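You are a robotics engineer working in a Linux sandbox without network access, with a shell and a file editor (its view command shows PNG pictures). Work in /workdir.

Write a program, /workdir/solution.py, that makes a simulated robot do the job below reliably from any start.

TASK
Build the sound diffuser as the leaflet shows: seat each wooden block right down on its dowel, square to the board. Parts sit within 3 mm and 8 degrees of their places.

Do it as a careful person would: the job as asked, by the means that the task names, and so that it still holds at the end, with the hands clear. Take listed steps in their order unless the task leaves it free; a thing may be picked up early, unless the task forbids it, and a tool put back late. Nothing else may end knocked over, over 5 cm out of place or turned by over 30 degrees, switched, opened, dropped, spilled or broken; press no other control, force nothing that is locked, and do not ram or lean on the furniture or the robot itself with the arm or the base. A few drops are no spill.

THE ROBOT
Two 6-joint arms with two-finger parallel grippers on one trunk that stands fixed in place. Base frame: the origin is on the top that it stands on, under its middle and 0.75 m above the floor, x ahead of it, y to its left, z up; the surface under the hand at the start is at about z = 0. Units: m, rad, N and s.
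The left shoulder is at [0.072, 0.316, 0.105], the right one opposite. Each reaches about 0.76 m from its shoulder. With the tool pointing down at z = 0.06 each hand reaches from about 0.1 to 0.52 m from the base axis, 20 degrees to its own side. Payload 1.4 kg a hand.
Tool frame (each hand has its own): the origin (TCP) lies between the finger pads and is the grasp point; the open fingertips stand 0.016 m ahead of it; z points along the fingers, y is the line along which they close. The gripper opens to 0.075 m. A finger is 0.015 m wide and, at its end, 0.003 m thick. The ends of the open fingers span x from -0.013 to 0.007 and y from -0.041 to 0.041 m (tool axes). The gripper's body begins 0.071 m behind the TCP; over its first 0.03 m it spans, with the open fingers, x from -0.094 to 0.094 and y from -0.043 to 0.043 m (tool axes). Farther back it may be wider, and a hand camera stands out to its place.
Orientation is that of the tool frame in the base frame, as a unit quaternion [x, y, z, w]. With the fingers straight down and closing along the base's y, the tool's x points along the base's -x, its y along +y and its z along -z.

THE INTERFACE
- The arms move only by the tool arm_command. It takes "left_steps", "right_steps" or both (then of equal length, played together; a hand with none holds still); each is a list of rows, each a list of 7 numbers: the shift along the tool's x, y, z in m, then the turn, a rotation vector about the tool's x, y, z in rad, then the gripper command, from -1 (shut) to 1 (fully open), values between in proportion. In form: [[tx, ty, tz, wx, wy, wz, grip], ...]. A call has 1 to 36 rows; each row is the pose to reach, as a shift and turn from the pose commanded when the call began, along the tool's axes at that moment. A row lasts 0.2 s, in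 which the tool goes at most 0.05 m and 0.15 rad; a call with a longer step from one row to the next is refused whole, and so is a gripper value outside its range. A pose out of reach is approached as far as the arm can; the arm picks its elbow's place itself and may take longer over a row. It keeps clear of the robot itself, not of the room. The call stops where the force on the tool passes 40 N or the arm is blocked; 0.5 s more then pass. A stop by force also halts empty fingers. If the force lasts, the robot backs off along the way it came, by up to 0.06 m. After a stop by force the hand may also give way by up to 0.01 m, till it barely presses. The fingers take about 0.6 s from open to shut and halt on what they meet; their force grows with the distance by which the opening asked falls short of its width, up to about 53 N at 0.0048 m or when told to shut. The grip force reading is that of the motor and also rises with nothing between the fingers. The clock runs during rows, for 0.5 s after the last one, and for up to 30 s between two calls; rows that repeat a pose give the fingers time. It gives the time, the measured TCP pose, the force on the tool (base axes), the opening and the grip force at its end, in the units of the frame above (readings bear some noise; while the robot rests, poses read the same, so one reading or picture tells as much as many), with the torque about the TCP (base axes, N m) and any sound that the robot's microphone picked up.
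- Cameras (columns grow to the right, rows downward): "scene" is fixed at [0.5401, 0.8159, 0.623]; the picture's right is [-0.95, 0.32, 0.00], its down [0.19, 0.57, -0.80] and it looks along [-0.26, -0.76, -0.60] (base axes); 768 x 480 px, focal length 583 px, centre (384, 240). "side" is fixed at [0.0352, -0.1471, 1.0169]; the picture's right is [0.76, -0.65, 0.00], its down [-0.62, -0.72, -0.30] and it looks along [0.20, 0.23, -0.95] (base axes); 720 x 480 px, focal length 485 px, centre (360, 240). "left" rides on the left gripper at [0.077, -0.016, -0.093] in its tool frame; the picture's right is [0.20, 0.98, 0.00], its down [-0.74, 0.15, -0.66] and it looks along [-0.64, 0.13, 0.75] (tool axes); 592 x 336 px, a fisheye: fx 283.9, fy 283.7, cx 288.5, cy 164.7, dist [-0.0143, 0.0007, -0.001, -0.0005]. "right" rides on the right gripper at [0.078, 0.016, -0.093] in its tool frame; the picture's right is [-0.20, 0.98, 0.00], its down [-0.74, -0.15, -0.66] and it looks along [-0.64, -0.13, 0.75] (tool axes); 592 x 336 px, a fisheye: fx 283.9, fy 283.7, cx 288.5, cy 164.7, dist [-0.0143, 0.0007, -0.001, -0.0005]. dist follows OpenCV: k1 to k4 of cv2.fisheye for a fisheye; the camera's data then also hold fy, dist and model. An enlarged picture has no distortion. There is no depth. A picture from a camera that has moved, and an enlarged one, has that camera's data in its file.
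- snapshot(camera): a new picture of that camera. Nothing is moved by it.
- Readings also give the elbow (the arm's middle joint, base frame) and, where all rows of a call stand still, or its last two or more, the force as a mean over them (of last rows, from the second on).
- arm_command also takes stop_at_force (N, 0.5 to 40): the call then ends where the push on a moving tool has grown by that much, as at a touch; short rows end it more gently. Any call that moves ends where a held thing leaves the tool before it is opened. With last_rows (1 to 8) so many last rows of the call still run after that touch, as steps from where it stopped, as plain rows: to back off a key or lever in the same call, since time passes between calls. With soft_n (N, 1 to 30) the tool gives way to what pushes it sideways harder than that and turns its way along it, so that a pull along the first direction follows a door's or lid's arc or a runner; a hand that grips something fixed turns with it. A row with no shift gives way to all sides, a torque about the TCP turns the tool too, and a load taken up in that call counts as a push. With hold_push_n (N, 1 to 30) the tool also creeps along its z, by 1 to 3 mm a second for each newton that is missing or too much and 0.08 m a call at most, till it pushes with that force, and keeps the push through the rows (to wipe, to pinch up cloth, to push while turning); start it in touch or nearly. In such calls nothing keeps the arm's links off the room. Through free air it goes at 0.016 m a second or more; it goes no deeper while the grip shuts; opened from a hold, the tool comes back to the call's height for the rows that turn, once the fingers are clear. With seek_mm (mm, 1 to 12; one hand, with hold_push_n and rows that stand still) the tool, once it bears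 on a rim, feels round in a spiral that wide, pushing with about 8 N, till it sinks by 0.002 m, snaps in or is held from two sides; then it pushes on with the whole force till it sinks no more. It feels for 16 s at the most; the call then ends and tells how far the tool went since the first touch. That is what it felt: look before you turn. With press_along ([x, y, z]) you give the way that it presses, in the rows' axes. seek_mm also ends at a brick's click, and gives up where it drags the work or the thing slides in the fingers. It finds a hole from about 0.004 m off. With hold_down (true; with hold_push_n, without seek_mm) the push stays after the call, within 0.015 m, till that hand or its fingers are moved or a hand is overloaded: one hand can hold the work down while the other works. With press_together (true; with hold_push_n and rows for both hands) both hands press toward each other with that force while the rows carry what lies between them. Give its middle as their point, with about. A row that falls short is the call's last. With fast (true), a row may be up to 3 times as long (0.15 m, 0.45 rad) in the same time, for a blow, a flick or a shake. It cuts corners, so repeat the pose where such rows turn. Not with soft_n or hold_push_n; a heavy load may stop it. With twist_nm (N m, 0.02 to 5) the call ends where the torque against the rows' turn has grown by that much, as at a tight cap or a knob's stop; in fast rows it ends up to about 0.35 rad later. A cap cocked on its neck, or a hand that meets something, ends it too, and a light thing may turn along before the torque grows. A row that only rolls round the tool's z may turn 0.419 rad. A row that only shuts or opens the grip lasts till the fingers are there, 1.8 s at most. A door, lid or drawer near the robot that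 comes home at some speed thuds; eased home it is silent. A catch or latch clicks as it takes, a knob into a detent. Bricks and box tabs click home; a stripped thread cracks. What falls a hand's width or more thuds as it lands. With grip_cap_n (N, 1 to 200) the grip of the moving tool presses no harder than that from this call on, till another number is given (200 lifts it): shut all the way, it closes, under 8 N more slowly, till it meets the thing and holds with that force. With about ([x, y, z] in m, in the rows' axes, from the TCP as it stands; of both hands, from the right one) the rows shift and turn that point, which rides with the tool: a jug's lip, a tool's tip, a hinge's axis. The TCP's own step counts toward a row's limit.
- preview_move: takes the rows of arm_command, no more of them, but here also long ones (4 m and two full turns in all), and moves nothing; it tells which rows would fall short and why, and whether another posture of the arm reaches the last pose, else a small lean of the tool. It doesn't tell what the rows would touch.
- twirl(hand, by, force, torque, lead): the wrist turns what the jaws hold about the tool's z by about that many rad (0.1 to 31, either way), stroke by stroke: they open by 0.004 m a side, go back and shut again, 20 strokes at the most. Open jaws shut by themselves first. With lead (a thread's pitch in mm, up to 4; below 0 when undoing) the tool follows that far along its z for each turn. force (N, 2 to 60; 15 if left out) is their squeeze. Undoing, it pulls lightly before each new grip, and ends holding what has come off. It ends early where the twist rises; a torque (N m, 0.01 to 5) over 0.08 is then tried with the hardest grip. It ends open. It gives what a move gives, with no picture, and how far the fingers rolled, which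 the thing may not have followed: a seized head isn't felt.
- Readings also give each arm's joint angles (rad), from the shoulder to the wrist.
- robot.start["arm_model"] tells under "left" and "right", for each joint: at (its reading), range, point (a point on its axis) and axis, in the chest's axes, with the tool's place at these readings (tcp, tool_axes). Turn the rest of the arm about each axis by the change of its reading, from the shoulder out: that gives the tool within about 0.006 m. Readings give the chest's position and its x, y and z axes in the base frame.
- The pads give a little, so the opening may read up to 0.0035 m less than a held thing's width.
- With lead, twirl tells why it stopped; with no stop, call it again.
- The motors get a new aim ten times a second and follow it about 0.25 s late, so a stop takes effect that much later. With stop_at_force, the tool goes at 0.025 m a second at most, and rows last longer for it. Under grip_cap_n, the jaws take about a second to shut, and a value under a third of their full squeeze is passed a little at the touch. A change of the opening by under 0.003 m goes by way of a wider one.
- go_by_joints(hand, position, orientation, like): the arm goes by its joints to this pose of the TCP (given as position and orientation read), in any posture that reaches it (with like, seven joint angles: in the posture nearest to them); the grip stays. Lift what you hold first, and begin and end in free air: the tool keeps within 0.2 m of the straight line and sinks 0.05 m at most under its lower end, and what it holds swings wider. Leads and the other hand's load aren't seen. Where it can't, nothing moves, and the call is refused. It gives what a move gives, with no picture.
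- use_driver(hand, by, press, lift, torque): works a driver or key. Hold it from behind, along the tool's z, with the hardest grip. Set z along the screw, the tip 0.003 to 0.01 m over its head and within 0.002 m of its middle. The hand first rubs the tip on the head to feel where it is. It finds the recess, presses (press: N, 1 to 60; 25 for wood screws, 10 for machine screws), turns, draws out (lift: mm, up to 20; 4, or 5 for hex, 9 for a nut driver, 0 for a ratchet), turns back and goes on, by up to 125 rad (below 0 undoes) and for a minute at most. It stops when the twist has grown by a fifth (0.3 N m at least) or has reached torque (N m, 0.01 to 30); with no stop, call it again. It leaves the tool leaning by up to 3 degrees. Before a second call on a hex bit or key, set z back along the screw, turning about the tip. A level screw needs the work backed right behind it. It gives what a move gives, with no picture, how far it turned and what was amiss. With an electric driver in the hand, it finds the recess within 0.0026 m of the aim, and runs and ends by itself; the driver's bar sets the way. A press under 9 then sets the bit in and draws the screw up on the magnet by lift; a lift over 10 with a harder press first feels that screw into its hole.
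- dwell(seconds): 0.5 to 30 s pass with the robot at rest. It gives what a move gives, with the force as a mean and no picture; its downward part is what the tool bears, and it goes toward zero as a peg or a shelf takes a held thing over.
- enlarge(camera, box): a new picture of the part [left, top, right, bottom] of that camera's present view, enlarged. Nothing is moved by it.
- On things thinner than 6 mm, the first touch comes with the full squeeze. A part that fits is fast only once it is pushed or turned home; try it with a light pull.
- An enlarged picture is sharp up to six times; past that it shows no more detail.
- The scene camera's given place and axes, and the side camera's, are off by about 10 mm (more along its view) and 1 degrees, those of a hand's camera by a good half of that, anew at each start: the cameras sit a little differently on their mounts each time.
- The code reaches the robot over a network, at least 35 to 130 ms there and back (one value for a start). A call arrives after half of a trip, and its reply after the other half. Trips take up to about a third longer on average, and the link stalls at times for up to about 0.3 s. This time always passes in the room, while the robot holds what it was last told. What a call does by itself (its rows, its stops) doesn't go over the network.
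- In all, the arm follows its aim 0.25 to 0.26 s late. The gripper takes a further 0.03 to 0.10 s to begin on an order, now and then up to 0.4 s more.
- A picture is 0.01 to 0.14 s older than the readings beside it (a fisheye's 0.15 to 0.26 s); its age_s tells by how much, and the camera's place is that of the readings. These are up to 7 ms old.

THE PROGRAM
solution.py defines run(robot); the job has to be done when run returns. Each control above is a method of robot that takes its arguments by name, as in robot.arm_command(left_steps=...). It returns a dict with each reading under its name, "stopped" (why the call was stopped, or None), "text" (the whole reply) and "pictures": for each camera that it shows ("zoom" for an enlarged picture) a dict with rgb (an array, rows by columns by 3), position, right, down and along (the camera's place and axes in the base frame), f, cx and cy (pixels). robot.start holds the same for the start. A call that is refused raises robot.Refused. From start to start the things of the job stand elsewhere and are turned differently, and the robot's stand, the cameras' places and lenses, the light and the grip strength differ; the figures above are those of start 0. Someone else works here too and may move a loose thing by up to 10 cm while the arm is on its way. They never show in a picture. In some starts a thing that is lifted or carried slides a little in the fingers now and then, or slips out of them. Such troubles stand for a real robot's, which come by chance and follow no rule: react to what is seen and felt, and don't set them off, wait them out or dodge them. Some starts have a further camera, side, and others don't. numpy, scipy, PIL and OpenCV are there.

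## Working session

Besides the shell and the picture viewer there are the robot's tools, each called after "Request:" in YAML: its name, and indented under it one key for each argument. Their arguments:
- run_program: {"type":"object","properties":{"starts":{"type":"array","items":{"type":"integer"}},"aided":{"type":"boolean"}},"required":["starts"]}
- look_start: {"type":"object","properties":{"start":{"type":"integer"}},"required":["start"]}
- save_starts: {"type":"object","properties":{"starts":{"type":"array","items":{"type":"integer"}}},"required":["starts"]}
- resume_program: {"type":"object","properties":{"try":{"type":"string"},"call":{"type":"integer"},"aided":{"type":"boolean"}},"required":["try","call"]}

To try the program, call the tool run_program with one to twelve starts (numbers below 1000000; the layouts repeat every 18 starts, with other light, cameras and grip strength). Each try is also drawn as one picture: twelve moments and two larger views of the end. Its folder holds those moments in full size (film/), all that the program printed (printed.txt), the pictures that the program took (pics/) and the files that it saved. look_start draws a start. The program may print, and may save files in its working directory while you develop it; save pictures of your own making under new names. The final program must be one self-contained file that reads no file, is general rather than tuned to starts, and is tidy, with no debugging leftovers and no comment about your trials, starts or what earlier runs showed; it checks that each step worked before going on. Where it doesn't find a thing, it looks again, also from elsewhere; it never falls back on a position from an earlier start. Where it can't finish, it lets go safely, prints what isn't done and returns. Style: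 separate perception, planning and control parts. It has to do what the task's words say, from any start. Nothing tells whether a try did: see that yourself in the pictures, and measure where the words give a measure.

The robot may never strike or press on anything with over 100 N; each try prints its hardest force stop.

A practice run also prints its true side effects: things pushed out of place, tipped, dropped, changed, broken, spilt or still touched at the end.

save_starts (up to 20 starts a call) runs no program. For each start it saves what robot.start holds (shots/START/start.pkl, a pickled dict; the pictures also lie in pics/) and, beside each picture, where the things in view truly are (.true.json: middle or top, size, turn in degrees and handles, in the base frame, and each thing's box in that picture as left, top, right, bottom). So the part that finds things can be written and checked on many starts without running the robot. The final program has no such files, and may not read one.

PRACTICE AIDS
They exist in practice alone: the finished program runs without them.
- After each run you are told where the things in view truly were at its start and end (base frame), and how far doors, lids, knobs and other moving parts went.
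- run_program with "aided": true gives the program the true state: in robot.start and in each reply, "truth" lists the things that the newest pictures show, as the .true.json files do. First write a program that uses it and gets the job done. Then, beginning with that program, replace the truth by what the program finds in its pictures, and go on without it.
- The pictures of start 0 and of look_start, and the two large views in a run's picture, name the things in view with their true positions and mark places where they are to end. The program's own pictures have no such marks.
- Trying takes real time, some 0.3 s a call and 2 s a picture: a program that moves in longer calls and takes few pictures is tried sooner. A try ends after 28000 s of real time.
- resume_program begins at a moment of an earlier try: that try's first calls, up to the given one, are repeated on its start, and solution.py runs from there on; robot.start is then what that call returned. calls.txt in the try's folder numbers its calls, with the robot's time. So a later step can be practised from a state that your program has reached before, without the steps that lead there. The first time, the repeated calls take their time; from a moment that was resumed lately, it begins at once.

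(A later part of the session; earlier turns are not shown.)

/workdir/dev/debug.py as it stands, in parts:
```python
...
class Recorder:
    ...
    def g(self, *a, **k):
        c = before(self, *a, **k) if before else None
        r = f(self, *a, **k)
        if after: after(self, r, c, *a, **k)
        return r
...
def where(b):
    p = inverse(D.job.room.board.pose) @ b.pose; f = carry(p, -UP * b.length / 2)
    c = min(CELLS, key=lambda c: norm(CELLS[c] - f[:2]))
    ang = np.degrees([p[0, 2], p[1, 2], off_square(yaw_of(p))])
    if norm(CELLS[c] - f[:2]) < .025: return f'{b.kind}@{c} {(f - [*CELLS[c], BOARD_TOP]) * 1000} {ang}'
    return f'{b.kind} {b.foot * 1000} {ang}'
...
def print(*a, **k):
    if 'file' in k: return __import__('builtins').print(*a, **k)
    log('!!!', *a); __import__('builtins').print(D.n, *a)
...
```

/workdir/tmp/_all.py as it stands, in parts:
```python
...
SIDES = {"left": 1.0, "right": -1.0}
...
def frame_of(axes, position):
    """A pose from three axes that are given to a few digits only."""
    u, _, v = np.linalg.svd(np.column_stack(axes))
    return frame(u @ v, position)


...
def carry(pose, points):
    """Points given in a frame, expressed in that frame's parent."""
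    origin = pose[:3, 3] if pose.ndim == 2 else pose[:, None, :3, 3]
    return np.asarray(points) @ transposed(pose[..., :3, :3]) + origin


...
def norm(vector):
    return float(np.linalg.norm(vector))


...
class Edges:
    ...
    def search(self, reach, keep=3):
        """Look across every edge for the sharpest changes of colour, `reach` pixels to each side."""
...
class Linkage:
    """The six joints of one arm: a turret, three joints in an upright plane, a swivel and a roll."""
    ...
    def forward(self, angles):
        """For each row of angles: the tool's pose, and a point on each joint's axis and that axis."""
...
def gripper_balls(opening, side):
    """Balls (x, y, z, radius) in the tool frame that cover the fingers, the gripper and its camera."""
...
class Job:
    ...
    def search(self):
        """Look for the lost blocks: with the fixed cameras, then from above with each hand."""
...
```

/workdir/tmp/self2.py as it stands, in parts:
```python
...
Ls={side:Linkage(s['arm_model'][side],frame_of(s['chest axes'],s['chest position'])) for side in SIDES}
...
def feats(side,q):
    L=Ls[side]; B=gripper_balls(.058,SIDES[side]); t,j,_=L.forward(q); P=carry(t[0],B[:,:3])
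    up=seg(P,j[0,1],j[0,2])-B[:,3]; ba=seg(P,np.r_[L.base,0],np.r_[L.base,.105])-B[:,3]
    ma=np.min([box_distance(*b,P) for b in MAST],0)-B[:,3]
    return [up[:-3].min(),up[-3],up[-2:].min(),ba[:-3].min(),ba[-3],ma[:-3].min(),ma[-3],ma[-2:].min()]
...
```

```bash
cd /workdir && cat >> tmp/self2.py <<'EOF'
c=0
for side,qs,t in out:
    m=re.search(r'row (\d+): the arm would meet',t)
    if m and min(feats(side,qs[int(m.group(1))-1]))>.09:
        c+=1; k=int(m.group(1))-1
        print(t[:60],'...',t[t.index('(row'):][:170]); print(qs[k-1].round(2),qs[-1].round(2)); tt,j,_=Ls[side].forward(qs[k]); print(tt[0,:3,3],tt[0,:3,0],tt[0,:3,2])
        if c>3: break
EOF
python3 tmp/self2.py | tail -12
```

```text
right hand would fall short: row 32 (row 32: the arm would m ... (row 32: the arm would meet the robot's body; short by 0.004 m and 4.747 rad; another posture of the arm reaches the last pose)
[ 0.76 -0.05  2.24  1.33  1.74 -1.3 ] [ 0.92 -0.01  2.29  1.33  1.75 -1.42]
[ 0.21  -0.248  0.062] [ 0.568 -0.787  0.244] [-0.146 -0.387 -0.91 ]
right hand would fall short: row 30, 31, 32, 33, 34, 35, 36  ... (row 30: the arm would meet the robot's body; short by 0.006 m and 0.052 rad; no clear posture reaches the last pose from here)
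[-1.04  0.33  2.09  1.44  1.66 -0.87] [-1.06  0.44  2.14  1.46  1.67 -0.99]
[ 0.083 -0.438  0.049] [-0.878 -0.025  0.478] [-0.414  0.541 -0.732]
left hand would fall short: row 36 (row 36: the arm would me ... (row 36: the arm would meet the robot's body; short by 0.004 m and 0.052 rad; no clear posture reaches the last pose from here; it does with the tool turned by [-0.175, -
[-1.49  0.02  2.47  1.    1.05  1.49] [-1.5   0.03  2.48  1.    1.04  1.51]
[0.192 0.44  0.026] [0.866 0.063 0.496] [ 0.486 -0.339 -0.806]
left hand would fall short: row 31 (row 31: the arm would me ... (row 31: the arm would meet the robot's body; short by 0.008 m and 5.568 rad; another posture of the arm reaches the last pose)
[ 0.99 -1.    2.45  0.92  1.12 -1.2 ] [ 1.21 -1.05  2.53  0.87  1.07 -1.33]
[0.128 0.117 0.149] [ 0.743  0.399 -0.538] [-0.054 -0.765 -0.642]
```

```bash
cd /workdir && cat > tmp/self3.py <<'EOF'
import sys,re; sys.path.insert(0,'/workdir/dev')
from lib import *
s,out=pickle.load(open('runs/011_start23/probe.pkl','rb'))
Ls={side:Linkage(s['arm_model'][side],frame_of(s['chest axes'],s['chest position'])) for side in SIDES}
good,bad=pickle.load(open('tmp/self.pkl','rb'))
good=[(side,q) for side,qs,t in out if t.startswith('every') for q in qs[10:]]+good
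def pts(items):
    T=np.array([Ls[sd].forward(q)[0][0] for sd,q in items]); m=np.array([SIDES[sd] for sd,_ in items]); Q=np.array([q for _,q in items])
    return T,m,Q
Tb,mb,Qb=pts(bad); Tg,mg,Qg=pts(good)
pickle.dump((Tb,mb,Qb,Tg,mg,Qg),open('tmp/self3.pkl','wb'))
im=np.full((760,1500,3),255,np.uint8)
def plot(x0,y0,f,sc,off):
    for T,m,Q,c,r in ((Tg,mg,Qg,(0,170,0),1),(Tb,mb,Qb,(0,0,255),2)):
        for a,b in zip(*f(T,m,Q)):
            u,v=int(off[0]+sc[0]*a),int(off[1]-sc[1]*b)
            if 0<u<500 and 0<v<380: cv2.circle(im,(x0+u,y0+v),r,c,-1)
    cv2.rectangle(im,(x0,y0),(x0+499,y0+379),(0,0,0))
plot(0,0,lambda T,m,Q:(T[:,1,3]*m,T[:,0,3]),(700,700),(120,300))
rad=lambda T,m:np.hypot(T[:,0,3]-.06,T[:,1,3]*m-.3)
plot(500,0,lambda T,m,Q:(rad(T,m),T[:,2,3]),(1300,1300),(0,370))
plot(1000,0,lambda T,m,Q:(Q[:,2],Q[:,3]),(200,120),(-150,190))
plot(0,380,lambda T,m,Q:(Q[:,5]*m,Q[:,2]),(110,200),(250,640))
plot(500,380,lambda T,m,Q:(Q[:,5]*m,Q[:,3]),(110,150),(250,280))
plot(1000,380,lambda T,m,Q:(Q[:,5]*m,(Q[:,4]-1.57)*m),(110,150),(250,190))
cv2.imwrite('tmp/a.png',im)
EOF
python3 tmp/self3.py
```

```text
(no output)
```

View /workdir/tmp/a.png

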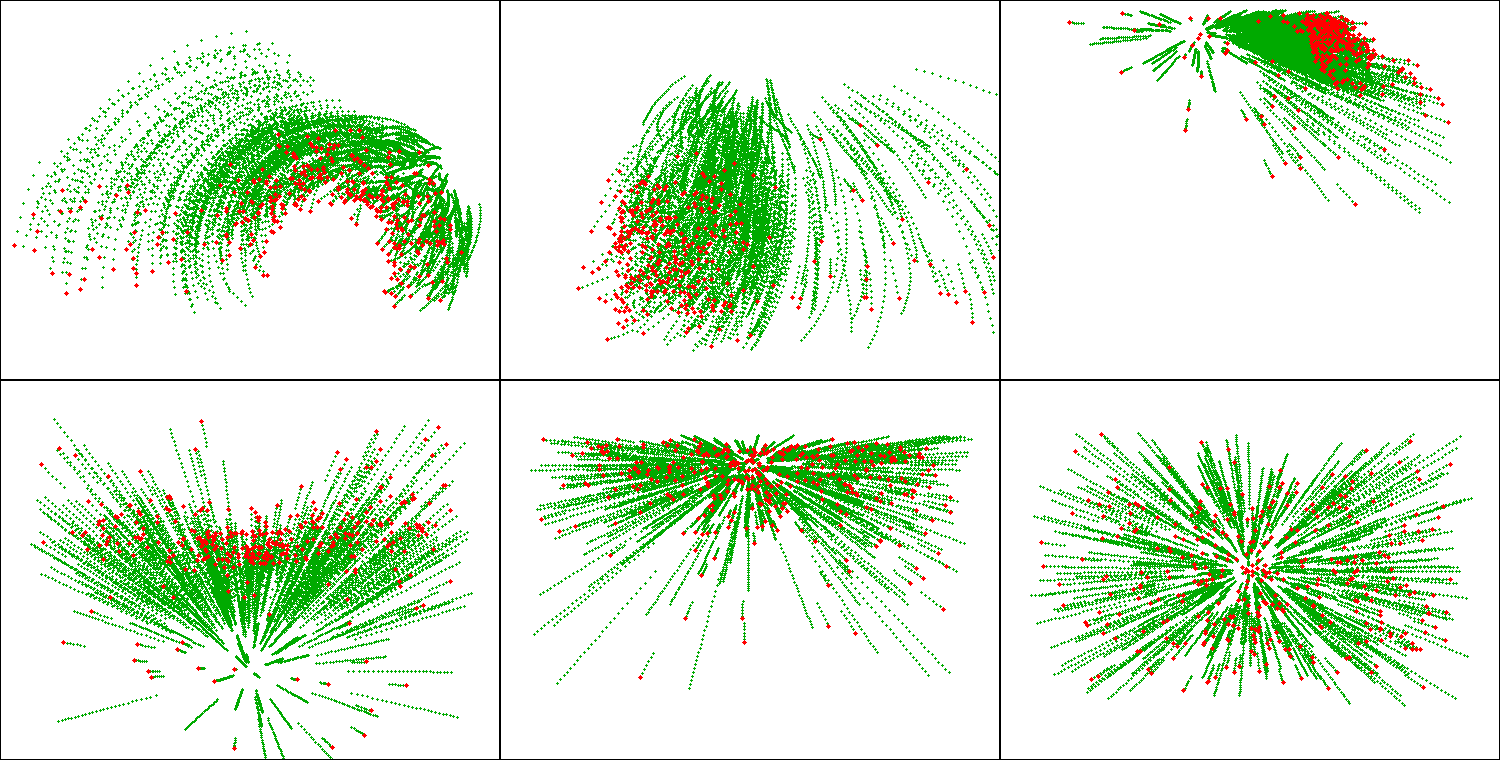

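```bash
cd /workdir && cat > tmp/self4.py <<'EOF'
import sys,re; sys.path.insert(0,'/workdir/dev')
from lib import *
from scipy.optimize import minimize
s,out=pickle.load(open('runs/011_start23/probe.pkl','rb'))
Ls={side:Linkage(s['arm_model'][side],frame_of(s['chest axes'],s['chest position'])) for side in SIDES}
Tb,mb,Qb,Tg,mg,Qg=pickle.load(open('tmp/self3.pkl','rb'))
def prep(T,m,Q):
    keep=np.hypot(T[:,0,3],T[:,1,3])>.22; T,m,Q=T[keep],m[keep],Q[keep]
    P=np.zeros((len(T),len(gripper_balls(.058,1)),3)); J=np.zeros((len(T),6,3))
    for sd,sg in SIDES.items():
        k=m==sg; P[k]=carry(T[k],gripper_balls(.058,sg)[:,:3]); J[k]=Ls[sd].forward(Q[k])[1]
    return T,m,Q,P,J
b=prep(Tb,mb,Qb); g=prep(Tg,mg,Qg); R=gripper_balls(.058,1)[:,3]
print(len(b[0]),len(g[0]))
# smallest gap of any allowed posture, and typical gap of the blocked ones, by height band of the ball
for name,sl in (('fingers',slice(0,-23)),('body',slice(-23,-3)),('camera',slice(-3,-2)),('motor',slice(-2,None))):
    row=[]
    for z0,z1 in ((0,.04),(.04,.08),(.08,.12),(.12,.16),(.16,.2),(.2,.25)):
        def f(d):
            P=d[3][:,sl]; r=np.hypot(P[...,0]-.06,P[...,1]*d[1][:,None]-.3)-R[sl]
            return np.where((P[...,2]>z0)&(P[...,2]<=z1),r,1).min(1)
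        row.append('%3.0f/%3.0f'%(1000*f(g).min(),1000*np.percentile(f(b),10)))
    print(name,row)
def ug(d):
    T,m,Q,P,J=d; a,c=J[:,1,None],J[:,2,None]; u=np.clip(((P-a)*(c-a)).sum(2)/((c-a)**2).sum(2),0,1)
    return np.linalg.norm(P-a-u[...,None]*(c-a),axis=2)-R
U=ug(b); print('bad upper gap pct',np.percentile(U.min(1),[5,25,50,75,90,97,100])); print('good',np.percentile(ug(g).min(1),[0,.2,1,5]))
B=gripper_balls(.058,1)
for i in np.argsort(-U.min(1))[:60:4]:
    k=U[i].argmin(); print(int(b[1][i]),b[2][i].round(2),U[i].min().round(3),B[k,:3],b[3][i,:,2].min().round(3),b[0][i,:3,3])
EOF
python3 tmp/self4.py
```

```text
302 9357
fingers [' 50/118', ' 51/ 70', ' 59/ 64', ' 36/ 49', '  5/ 56', ' 18/106']
body [' 72/1000', ' 53/1000', ' 42/ 81', ' 28/ 47', '  1/ 23', '-12/ 18']
camera [' 80/1000', ' 65/1000', ' 46/1000', ' 18/ 58', '-24/  8', '-22/ 39']
motor ['1000/1000', ' 73/1000', ' 50/1000', ' 34/133', '-16/ 84', '-19/ 27']
bad upper gap pct [0.018 0.026 0.039 0.046 0.057 0.078 0.1  ]
good [0.018 0.021 0.025 0.034]
-1 [ 0.79 -0.05  2.25  1.33  1.74 -1.33] 0.1 [-0.034  0.044 -0.068] 0.038 [ 0.21  -0.248  0.062]
-1 [-1.25  0.17  2.24  1.32  1.77 -0.96] 0.097 [-0.005  0.041 -0.052] 0.023 [ 0.035 -0.441  0.047]
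1 [-1.55 -0.08  2.34  1.23  1.87  0.71] 0.08 [ 0.089 -0.017 -0.112] 0.016 [0.041 0.412 0.042]
1 [ 1.5  -0.85  2.41  1.27  2.01 -1.04] 0.074 [-0.034 -0.044 -0.068] 0.109 [0.173 0.2   0.136]
1 [ 0.79 -0.53  2.44  1.18  1.22 -1.49] 0.07 [-0.009 -0.044 -0.068] 0.048 [0.153 0.183 0.064]
1 [-1.46 -0.65  2.71  0.88  1.15  1.27] 0.063 [-0.023  0.04  -0.087] 0.022 [0.181 0.421 0.045]
-1 [ 1.14 -0.13  2.39  1.28  1.76  0.83] 0.059 [-0.002 -0.038 -0.036] 0.019 [ 0.099 -0.216  0.045]
1 [-1.24 -0.48  2.41  1.25  1.38 -1.02] 0.058 [-0.005 -0.041 -0.052] 0.047 [0.093 0.412 0.066]
1 [-1.95 -0.35  2.6   1.08  1.08  1.47] 0.055 [-0.078  0.04  -0.087] 0.031 [0.126 0.45  0.049]
-1 [ 1.02 -0.48  2.47  1.31  1.92 -1.19] 0.051 [-0.059  0.044 -0.068] 0.067 [ 0.191 -0.269  0.082]
-1 [ 0.67 -0.23  2.42  1.28  1.41  0.31] 0.05 [ 0.089 -0.017 -0.112] 0.043 [ 0.097 -0.219  0.058]
1 [ 1.45 -0.19  2.29  1.46  1.69 -0.72] 0.048 [ 0.004 -0.032  0.   ] 0.072 [0.119 0.221 0.091]
1 [-1.32 -0.11  2.35  1.45  1.2  -1.48] 0.048 [ 0.001 -0.035 -0.022] 0.026 [0.101 0.381 0.056]
1 [ 0.75 -0.47  2.49  1.19  1.71 -0.84] 0.048 [-0.009 -0.044 -0.068] 0.041 [0.173 0.272 0.056]
-1 [-0.08 -1.2   2.39  1.47  1.55  1.88] 0.047 [-0.049 -0.041 -0.052] 0.116 [ 0.166 -0.262  0.143]
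```

```bash
cd /workdir && ls && wc -l parts/*.py && cat parts/00_head.py parts/10_geometry.py parts/20_edges.py
```

```text
__pycache__
dev
parts
pics
runs
shots
solution.py
start0
tmp
   37 parts/00_head.py
  125 parts/10_geometry.py
  316 parts/20_edges.py
  149 parts/25_arm_model.py
  292 parts/30_finding.py
  130 parts/35_room.py
  156 parts/40_planning.py
  162 parts/45_choosing.py
  132 parts/50_control.py
  346 parts/60_job.py
 1845 total
"""Builds the sound diffuser of the leaflet: thirteen wooden blocks, each seated on its dowel.

The parts of this file, in order: what is known beforehand, geometry, perception, planning,
control and the job itself. Lengths are in metres and poses are 4 x 4 matrices. The "room" frame
is the base frame as the cameras see it, tied to the board.
"""
import itertools

import cv2
import numpy as np
from scipy import ndimage
from scipy.linalg import block_diag
from scipy.sparse.csgraph import dijkstra
from scipy.spatial.transform import Rotation

# ======================================================================================
# The kit and the robot
# ======================================================================================

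WIDTH = 0.040
LENGTHS = {"short": 0.030, "medium": 0.055, "long": 0.080, "longest": 0.105}  # the leaflet's order
PLAN = (("long", "medium", "longest", None),  # the leaflet's view from above, red strip at the bottom
        (None, "short", "long", "longest"),
        ("medium", "longest", "short", "long"),
        ("short", "long", None, "medium"))
PITCH = 0.0416
BOARD_SIDE, BOARD_TOP = 0.196, 0.018
DOWEL_RADIUS, DOWEL_TOP, DOWEL_CHAMFER = 0.0048, 0.0337, 0.0012
STRIP = (-0.0953, -0.0868, -0.0503, 0.0503)  # x from, to, y from, to on the board
BEVEL = 0.0006
CELLS = {(i, j): np.array([(1.5 - i) * PITCH, (1.5 - j) * PITCH])
         for i in range(4) for j in range(4) if PLAN[i][j]}

SIDES = {"left": 1.0, "right": -1.0}
FULL_OPENING = 0.075
TIP = 0.016  # how far the fingertips stand ahead of the TCP



# ======================================================================================
# Geometry. Most of these take one pose or an array of poses.
# ======================================================================================

UP = np.array([0.0, 0.0, 1.0])


def turn(vector):
    return Rotation.from_rotvec(np.array(vector, float)).as_matrix()


def turn_of(matrix):
    return Rotation.from_matrix(np.array(matrix[..., :3, :3])).as_rotvec()


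def transposed(matrix):
    return np.swapaxes(matrix, -1, -2)


def frame(rotation=np.eye(3), position=(0, 0, 0)):
    pose = np.zeros(np.broadcast_shapes(np.shape(rotation)[:-2], np.shape(position)[:-1]) + (4, 4))
    pose[..., :3, :3], pose[..., :3, 3], pose[..., 3, 3] = rotation, position, 1
    return pose


def frame_of(axes, position):
    """A pose from three axes that are given to a few digits only."""
    u, _, v = np.linalg.svd(np.column_stack(axes))
    return frame(u @ v, position)


def upright(position, yaw=0.0):
    return frame(turn(UP * yaw), position)


def inverse(pose):
    back = transposed(pose[..., :3, :3])
    return frame(back, -(back @ pose[..., :3, 3:])[..., 0])


def carry(pose, points):
    """Points given in a frame, expressed in that frame's parent."""
    origin = pose[:3, 3] if pose.ndim == 2 else pose[:, None, :3, 3]
    return np.asarray(points) @ transposed(pose[..., :3, :3]) + origin


def nudged(pose, twist):
    """The pose shifted, and turned about its own origin, along the parent's axes."""
    return frame(turn(twist[..., 3:]) @ pose[..., :3, :3], pose[..., :3, 3] + twist[..., :3])


def shifted(pose, shift):
    return frame(pose[..., :3, :3], pose[..., :3, 3] + shift)


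def twist_between(start, end):
    rotation = end[..., :3, :3] @ transposed(start[..., :3, :3])
    return np.concatenate([end[..., :3, 3] - start[..., :3, 3], turn_of(rotation)], -1)


def between(start, end, shares):
    """Poses along the straight way from one pose to another."""
    return nudged(start, np.outer(shares, twist_between(start, end)))


def lever(offset):
    """What a twist about one point of a body comes to about a point this far from it."""
    matrix = np.eye(6)
    matrix[:3, 3:] = np.cross(np.eye(3), offset).T
    return matrix


def doubt(shift, angle):
    """The covariance of a pose from spreads in metres and degrees, each one number or one an axis."""
    return np.diag(np.r_[np.ones(3) * shift, np.radians(np.ones(3) * angle)] ** 2)


def unit(vectors):
    return vectors / np.maximum(np.linalg.norm(vectors, axis=-1, keepdims=True), 1e-12)


def norm(vector):
    return float(np.linalg.norm(vector))


def yaw_of(pose):
    return float(np.arctan2(pose[1, 0], pose[0, 0]))


def lean_of(pose):
    return float(np.arccos(np.clip(pose[2, 2], -1, 1)))


def off_square(angle):
    """An angle's distance from the nearest quarter turn."""
    return (angle + np.pi / 4) % (np.pi / 2) - np.pi / 4


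def box_distance(pose, half, points):
    """How far points lie outside a box; negative inside."""
    beyond = np.abs((points - pose[:3, 3]) @ pose[:3, :3]) - half
    return np.linalg.norm(np.maximum(beyond, 0), axis=-1) + np.minimum(beyond.max(-1), 0)


def box_skin(half):
    """Points on a box's edges and faces."""
    counts = [int(np.ceil(size / 0.0101)) + 1 for size in half]
    points = np.array(list(itertools.product(*[np.linspace(-1, 1, count) for count in counts])))
    return points[np.abs(points).max(1) > 0.999] * half


def box_corners(half):
    return np.array(list(itertools.product((-1, 1), repeat=3))) * half


def behind_box(pose, half, eye, points):
    """Which points the box hides from the eye."""
    start = (eye - pose[:3, 3]) @ pose[:3, :3]
    rays = (points - eye) @ pose[:3, :3]
    rays = np.where(np.abs(rays) < 1e-9, 1e-9, rays)
    near, far = (-half - start) / rays, (half - start) / rays
    enter, leave = np.minimum(near, far).max(-1), np.maximum(near, far).min(-1)
    return (enter < leave) & (enter < 1) & (leave > 0)

# ======================================================================================
# Perception: pictures, shapes, and fitting the one to the other
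# ======================================================================================


class View:
    """A picture with its camera, whose pose is `given` as the robot reports it and `pose` as fitted."""

    FISHEYE_RIM = 1.05  # radians from the axis; farther out the picture is black

    def __init__(self, picture):
        self.picture = picture
        self.rgb = np.asarray(picture["rgb"])
        self.smooth = cv2.GaussianBlur(np.float32(self.rgb), (0, 0), 0.6)
        self.size = np.array(self.rgb.shape[1::-1])
        self.f = picture["f"]
        self.focal = np.array([self.f, picture.get("fy", self.f)])
        self.centre = np.array([picture["cx"], picture["cy"]]) - 0.5
        self.fisheye = np.r_[picture["dist"][::-1], 1] if picture.get("model") == "fisheye" else None
        self.given = frame_of([picture[axis] for axis in ("right", "down", "along")], picture["position"])
        self.pose = self.given.copy()
        self.masked = np.zeros(self.rgb.shape[:2], bool)
        if self.fisheye is not None:
            rows, columns = np.indices(self.masked.shape)
            self.masked = np.hypot(columns - self.centre[0], rows - self.centre[1]) > self.FISHEYE_RIM * self.f
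        self.colours = None

    @property
    def eye(self):
        return self.pose[:3, 3]

    def local(self, points):
        return (points - self.eye) @ self.pose[:3, :3]

    def pixels(self, local):
        depth = local[..., 2:]
        scale = 1 / np.maximum(depth, 0.005)
        if self.fisheye is not None:
            radius = np.maximum(np.linalg.norm(local[..., :2], axis=-1, keepdims=True), 1e-9)
            angle = np.minimum(np.arctan2(radius, depth), 1.5)
            scale = angle * np.polyval(self.fisheye, angle ** 2) / radius
        return np.where(depth > 0.005, self.focal * local[..., :2] * scale + self.centre, -1e4)

    def project(self, points):
        return self.pixels(self.local(points))

    def shows(self, pixels, border=3):
        inside = ((pixels >= border) & (pixels <= self.size - 1 - border)).all(-1)
        at = np.clip(np.rint(pixels), 0, self.size - 1).astype(int)
        return inside & ~self.masked[at[..., 1], at[..., 0]]

    def mask(self, corners, grow):
        """Leave out what the hull of these points (camera frame) covers, and `grow` pixels round it."""
        shares = np.linspace(0, 1, 5)[:, None, None, None]
        points = (shares * corners + (1 - shares) * corners[:, None]).reshape(-1, 3)
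        hull = cv2.convexHull(np.rint(self.pixels(points[points[:, 2] > 0.006])).astype(np.int32))
        image = np.zeros(self.masked.shape, np.uint8)
        cv2.fillConvexPoly(image, hull, 1)
        cv2.polylines(image, [hull], True, 1, max(1, int(2 * grow)))
        self.masked |= image > 0

    def mask_balls(self, balls, grow):
        """Leave out what these balls (x, y, z, radius) cover when grown by so many metres."""
        image = np.zeros(self.masked.shape, np.uint8)
        for local, radius in zip(self.local(balls[:, :3]), balls[:, 3] + grow):
            if local[2] > 0.05:
                middle = np.rint(self.pixels(local)).astype(int)
                cv2.circle(image, middle.tolist(), int(self.f * radius / local[2]), 1, -1)
        self.masked |= image > 0


def sample(image, pixels):
    """Values of an image between its pixels, for an array of places of any shape."""
    flat = pixels.reshape(-1, 2).astype(np.float32)
    grid = np.zeros((len(flat) // 1024 + 1, 1024, 2), np.float32)
    grid.reshape(-1, 2)[:len(flat)] = flat
    layers = image.reshape(*image.shape[:2], -1)
    values = [cv2.remap(np.ascontiguousarray(layers[..., k:k + 4]), grid, None, cv2.INTER_LINEAR,
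                        borderMode=cv2.BORDER_REPLICATE).reshape(grid.shape[0] * 1024, -1)
              for k in range(0, layers.shape[2], 4)]
    return np.hstack(values)[:len(flat)].reshape(pixels.shape[:-1] + image.shape[2:])


def box_outline(half, eye, pixel, bevel=BEVEL):
    """Points on the edges of a box that face the eye, the edges' directions, and the way outward
    (zero where both faces show). `pixel` is the angle between two points."""
    points, tangents, outward = [], [], []
    axes = np.eye(3)
    for along, s, t in itertools.product(range(3), (-1, 1), (-1, 1)):
        a, b = (along + 1) % 3, (along + 2) % 3
        heights = np.array([s * eye[a] - half[a], t * eye[b] - half[b]])
        facing = (heights > 0).sum()
        if facing == 0 or facing == 2 and heights.min() < 0.05 * heights.max():  # too near the outline to tell
            continue
        middle = s * (half[a] - bevel) * axes[a] + t * (half[b] - bevel) * axes[b]
        ends = unit(middle + np.outer((-1, 1), half[along] * axes[along]) - eye)
        count = int(np.clip(norm(ends[0] - ends[1]) / pixel, 2, 28))
        way = unit(s * axes[a] + t * axes[b])
        if facing == 1:
            side = unit(np.cross(axes[along], eye - middle))
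            way = side * np.sign(side @ way)
        elif way[2] > 0.5:
            middle = middle - bevel * UP  # a bevel is lit like the top beside it
        steps = ((np.arange(count) + 0.5) / count * 2 - 1) * (half[along] - 0.0015)
        points.append(middle + bevel * way + np.outer(steps, axes[along]))
        tangents.append(np.tile(axes[along], (count, 1)))
        outward.append(np.tile(way * (facing == 1), (count, 1)))
    if not points:
        return np.zeros((3, 0, 3))
    return np.stack([np.vstack(points), np.vstack(tangents), np.vstack(outward)])


class Block:
    """A wooden block. Its frame lies in its middle, with z away from the hole."""

    surround = 0.022  # the table this near is taken to be bare

    def __init__(self, kind, pose):
        self.kind, self.pose = kind, pose
        self.length = LENGTHS[kind]
        self.half = np.array([WIDTH, WIDTH, self.length]) / 2
        self.doubt = doubt([0.004, 0.004, 1e-5], [1e-3, 1e-3, 5])
        self.cell, self.lost = None, False

    @property
    def boxes(self):
        return [(self.pose, self.half)]

    @property
    def skin(self):
        return carry(self.pose, box_skin(self.half))

    def outline(self, eye, pixel):
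        return box_outline(self.half, eye, pixel)

    def hides(self, eye, points, grow=0.0):
        return behind_box(self.pose, self.half + grow, eye, points)

    @property
    def top(self):
        return carry(self.pose, UP * self.length / 2)

    @property
    def foot(self):
        return carry(self.pose, -UP * self.length / 2)


class Board:
    """The back board. Its frame lies on the table under its middle, with x away from the red strip."""

    surround = 0.03

    def __init__(self, pose):
        self.pose = pose
        self.half = np.array([BOARD_SIDE, BOARD_SIDE, BOARD_TOP]) / 2

    @property
    def boxes(self):
        dowel = np.array([DOWEL_RADIUS, DOWEL_RADIUS, DOWEL_TOP])
        return [(self.pose, self.half * [1, 1, 2])] + [(self.pose @ upright([*xy, 0]), dowel) for xy in CELLS.values()]

    def outline(self, eye, pixel):
        lift = UP * BOARD_TOP / 2
        slab = box_outline(self.half, eye - lift, 1.5 * pixel)
        slab[0] += lift
        parts = [slab[:, slab[0, :, 2] > 0.6 * BOARD_TOP]]
        x0, x1, y0, y1 = STRIP
        parts += [np.array([[[x, y, BOARD_TOP]], [[0, 1, 0]], [[out, 0, 0]]])
                  for x, out in ((x0, -1), (x1, 1)) for y in np.linspace(y0 + 0.004, y1 - 0.004, 9)]
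        parts += [np.array([[[x, y, BOARD_TOP]], [[1, 0, 0]], [[0, out, 0]]])
                  for y, out in ((y0, -1), (y1, 1)) for x in np.linspace(x0 + 0.003, x1 - 0.003, 3)]
        parts += [self.dowel_outline(place, eye) for place in CELLS.values()]
        edges = np.concatenate(parts, axis=1)
        hidden = np.zeros(edges.shape[1], bool)
        for place in CELLS.values():
            other = np.linalg.norm(edges[0, :, :2] - place, axis=1) > 2 * DOWEL_RADIUS
            half = np.array([DOWEL_RADIUS, DOWEL_RADIUS, DOWEL_TOP / 2]) + 0.0005
            hidden |= other & behind_box(upright([*place, DOWEL_TOP / 2]), half, eye, edges[0])
        return edges[:, ~hidden]

    @staticmethod
    def dowel_outline(place, eye):
        toward = eye - [*place, DOWEL_TOP]
        rise = np.arctan2(toward[2], norm(toward[:2]))
        angles = np.arctan2(toward[1], toward[0]) + np.radians([90, 90, -90, -90, 150, 180, 210, -30, 0, 30])
        out = np.column_stack([np.cos(angles), np.sin(angles), np.zeros(10)])
        shoulder = DOWEL_TOP - DOWEL_CHAMFER
        heights = np.array([shoulder - 0.002, shoulder - 0.007] * 2 + [shoulder] * 6)
        points = [*place, 0] + DOWEL_RADIUS * out + np.outer(heights, UP)
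        if rise < np.pi / 4:
            points[4:7] += DOWEL_CHAMFER * (UP - out[4:7])
        tangents = np.cross(UP, out)
        tangents[:4] = UP
        if rise > 1.2:
            points[:4, 2], tangents[:4] = shoulder, np.cross(UP, out[:4])
        out[7:] = 0
        return np.stack([points, tangents, out])

    def hides(self, eye, points, grow=0.0):
        return behind_box(self.pose @ upright(UP * BOARD_TOP / 2), self.half - 0.0005, eye, points)

    def seat(self, cell, length):
        """The pose of a block of this length that sits right down on the cell's dowel."""
        return self.pose @ upright([*CELLS[cell], BOARD_TOP + length / 2])


class Edges:
    """The edges that some bodies should show in a view, as points that ride with the bodies.

    An edge between two faces may show up to `bevel_play` higher, as it does where a top lies in shadow.
    """

    def __init__(self, view, bodies, others=(), spacing=6.0, bevel_play=0.0):
        self.view, self.bodies, self.bevel_play = view, list(bodies), bevel_play
        parts, owners = [np.zeros((3, 0, 3))], [np.zeros(0, int)]
        for index, body in enumerate(self.bodies):
            parts.append(body.outline(carry(inverse(body.pose), view.eye), spacing / view.f))
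            owners.append(np.full(parts[-1].shape[1], index))
        self.parts, self.owner = np.concatenate(parts, axis=1), np.concatenate(owners)
        self.total = np.bincount(self.owner, minlength=len(self.bodies))
        points = self.placed()[0]
        keep = view.shows(view.project(points))
        for index, body in enumerate(self.bodies + list(others)):
            keep &= ~(body.hides(view.eye, points, 0.0007) & (self.owner != index))
        self.parts, self.owner = self.parts[:, keep], self.owner[keep]

    def placed(self):
        poses = np.array([body.pose for body in self.bodies]).reshape(-1, 4, 4)[self.owner]
        parts = np.einsum("nij,knj->kni", poses[:, :3, :3], self.parts)
        parts[0] += poses[:, :3, 3]
        return parts

    def seen(self):
        """The points in the room and in the picture, and the edges' normals in the picture."""
        points, tangents, outward = self.placed()
        pixels = self.view.project(points)
        along = unit(self.view.project(points + 1e-4 * tangents) - pixels)
        normals = along[:, ::-1] * [1, -1]
        flip = ((self.view.project(points + 1e-4 * outward) - pixels) * normals).sum(1) < 0
        return points, pixels, np.where(flip[:, None], -normals, normals)

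    def search(self, reach, keep=3):
        """Look across every edge for the sharpest changes of colour, `reach` pixels to each side."""
        points, pixels, self.normals = self.seen()
        play = (self.slopes(points) @ UP * self.bevel_play * ~self.parts[2].any(1))[:, None]
        self.play = np.minimum(play, 0), np.maximum(play, 0)
        offsets = np.arange(-reach - 2, reach + 2.01, 0.5)
        line = pixels[:, None] + offsets[:, None] * self.normals[:, None]
        along = self.normals[:, None, ::-1] * [1, -1]
        profile = sum(sample(self.view.smooth, line + k * along) for k in (-1.5, 0, 1.5)) / 3
        step = np.linalg.norm(profile[:, 2:] - profile[:, :-2], axis=-1)
        level = np.linalg.norm(profile[:, 1:-1], axis=-1)
        before, here, after = step[:, :-2], step[:, 1:-1], step[:, 2:]
        strength = here / (2.0 + 0.022 * level[:, 1:-1])
        strength *= (here >= before) & (here > after) & (strength > 1) & (np.abs(offsets[2:-2]) <= reach)
        strength *= here > 0.6 * cv2.dilate(here, np.ones((1, 11), np.uint8))
        place = offsets[2:-2] + 0.25 * (before - after) / np.minimum(before - 2 * here + after, -1e-6)
        best = np.argsort(-strength, axis=1)[:, :keep]
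        self.found = np.take_along_axis(place, best, 1) + (pixels * self.normals).sum(1)[:, None]
        self.strength = np.take_along_axis(strength, best, 1)

    def misses(self, scale):
        """For each point: how far the likeliest edge found lies from it, and how much that counts."""
        points = self.placed()[0]
        gaps = self.found - (self.view.project(points) * self.normals).sum(1)[:, None]
        gaps -= np.clip(gaps, *self.play)
        weights = np.minimum(self.strength / 3, 1) / (1 + (gaps / scale) ** 2) ** 2
        rows, best = np.arange(len(gaps)), weights.argmax(1)
        return points, gaps[rows, best], weights[rows, best]

    def slopes(self, points):
        """Pixels across the edge for each metre that a point moves."""
        moved = self.view.project(points + 1e-5 * np.eye(3)[:, None]) - self.view.project(points)
        return (moved * self.normals).sum(2).T / 1e-5

    def support(self, body=None, tolerance=1.3):
        """How many points were looked for, and the share of them with an edge where it should be."""
        mine = np.ones(len(self.owner), bool) if body is None else self.owner == self.bodies.index(body)
        if not mine.any():
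            return 0, 0.0
        _, gaps, weights = self.misses(tolerance)
        return int(mine.sum()), float(((np.abs(gaps) < tolerance) & (weights > 0))[mine].mean())


def fit(view, bodies, free, others=(), reaches=(8, 4, 2.5), believed=None, bevel_play=0.0):
    """Move the free things, bodies or the view itself, until the bodies' edges lie on the picture's.

    `free` maps each such thing to the covariance about its present pose, or for the view about the
    `believed` one. Returns the edges at the end, with `doubts`, the covariances that remain.
    """
    things = list(free)
    believed = np.array([believed if thing is view and believed is not None else thing.pose for thing in things])
    system = stiffness = block_diag(*[np.linalg.inv(free[thing]) for thing in things])
    for reach in reaches:
        edges = Edges(view, bodies, others, bevel_play=bevel_play)
        if not len(edges.owner):
            break
        edges.search(reach)
        for scale in np.maximum(reach * np.array([0.8, 0.6, 0.45, 0.35, 0.3]), 0.8):
            points, gaps, weights = edges.misses(scale)
            slopes = edges.slopes(points)
            columns = []
            for thing in things:
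                sign = -1.0 if thing is view else (edges.owner == edges.bodies.index(thing))[:, None]
                columns.append(sign * np.hstack([slopes, np.cross(points - thing.pose[:3, 3], slopes)]))
            jacobian = np.hstack(columns)
            weighted = jacobian.T * (weights / (0.7 + 0.25 * scale) ** 2)
            drift = twist_between(believed, np.array([thing.pose for thing in things])).ravel()
            system = weighted @ jacobian + stiffness
            step = np.linalg.solve(system, weighted @ gaps - stiffness @ drift)
            for thing, twist in zip(things, step.reshape(-1, 6)):
                thing.pose = nudged(thing.pose, twist)
    remaining = np.linalg.inv(system)
    edges.doubts = {thing: remaining[6 * k:6 * k + 6, 6 * k:6 * k + 6] for k, thing in enumerate(things)}
    return edges
```

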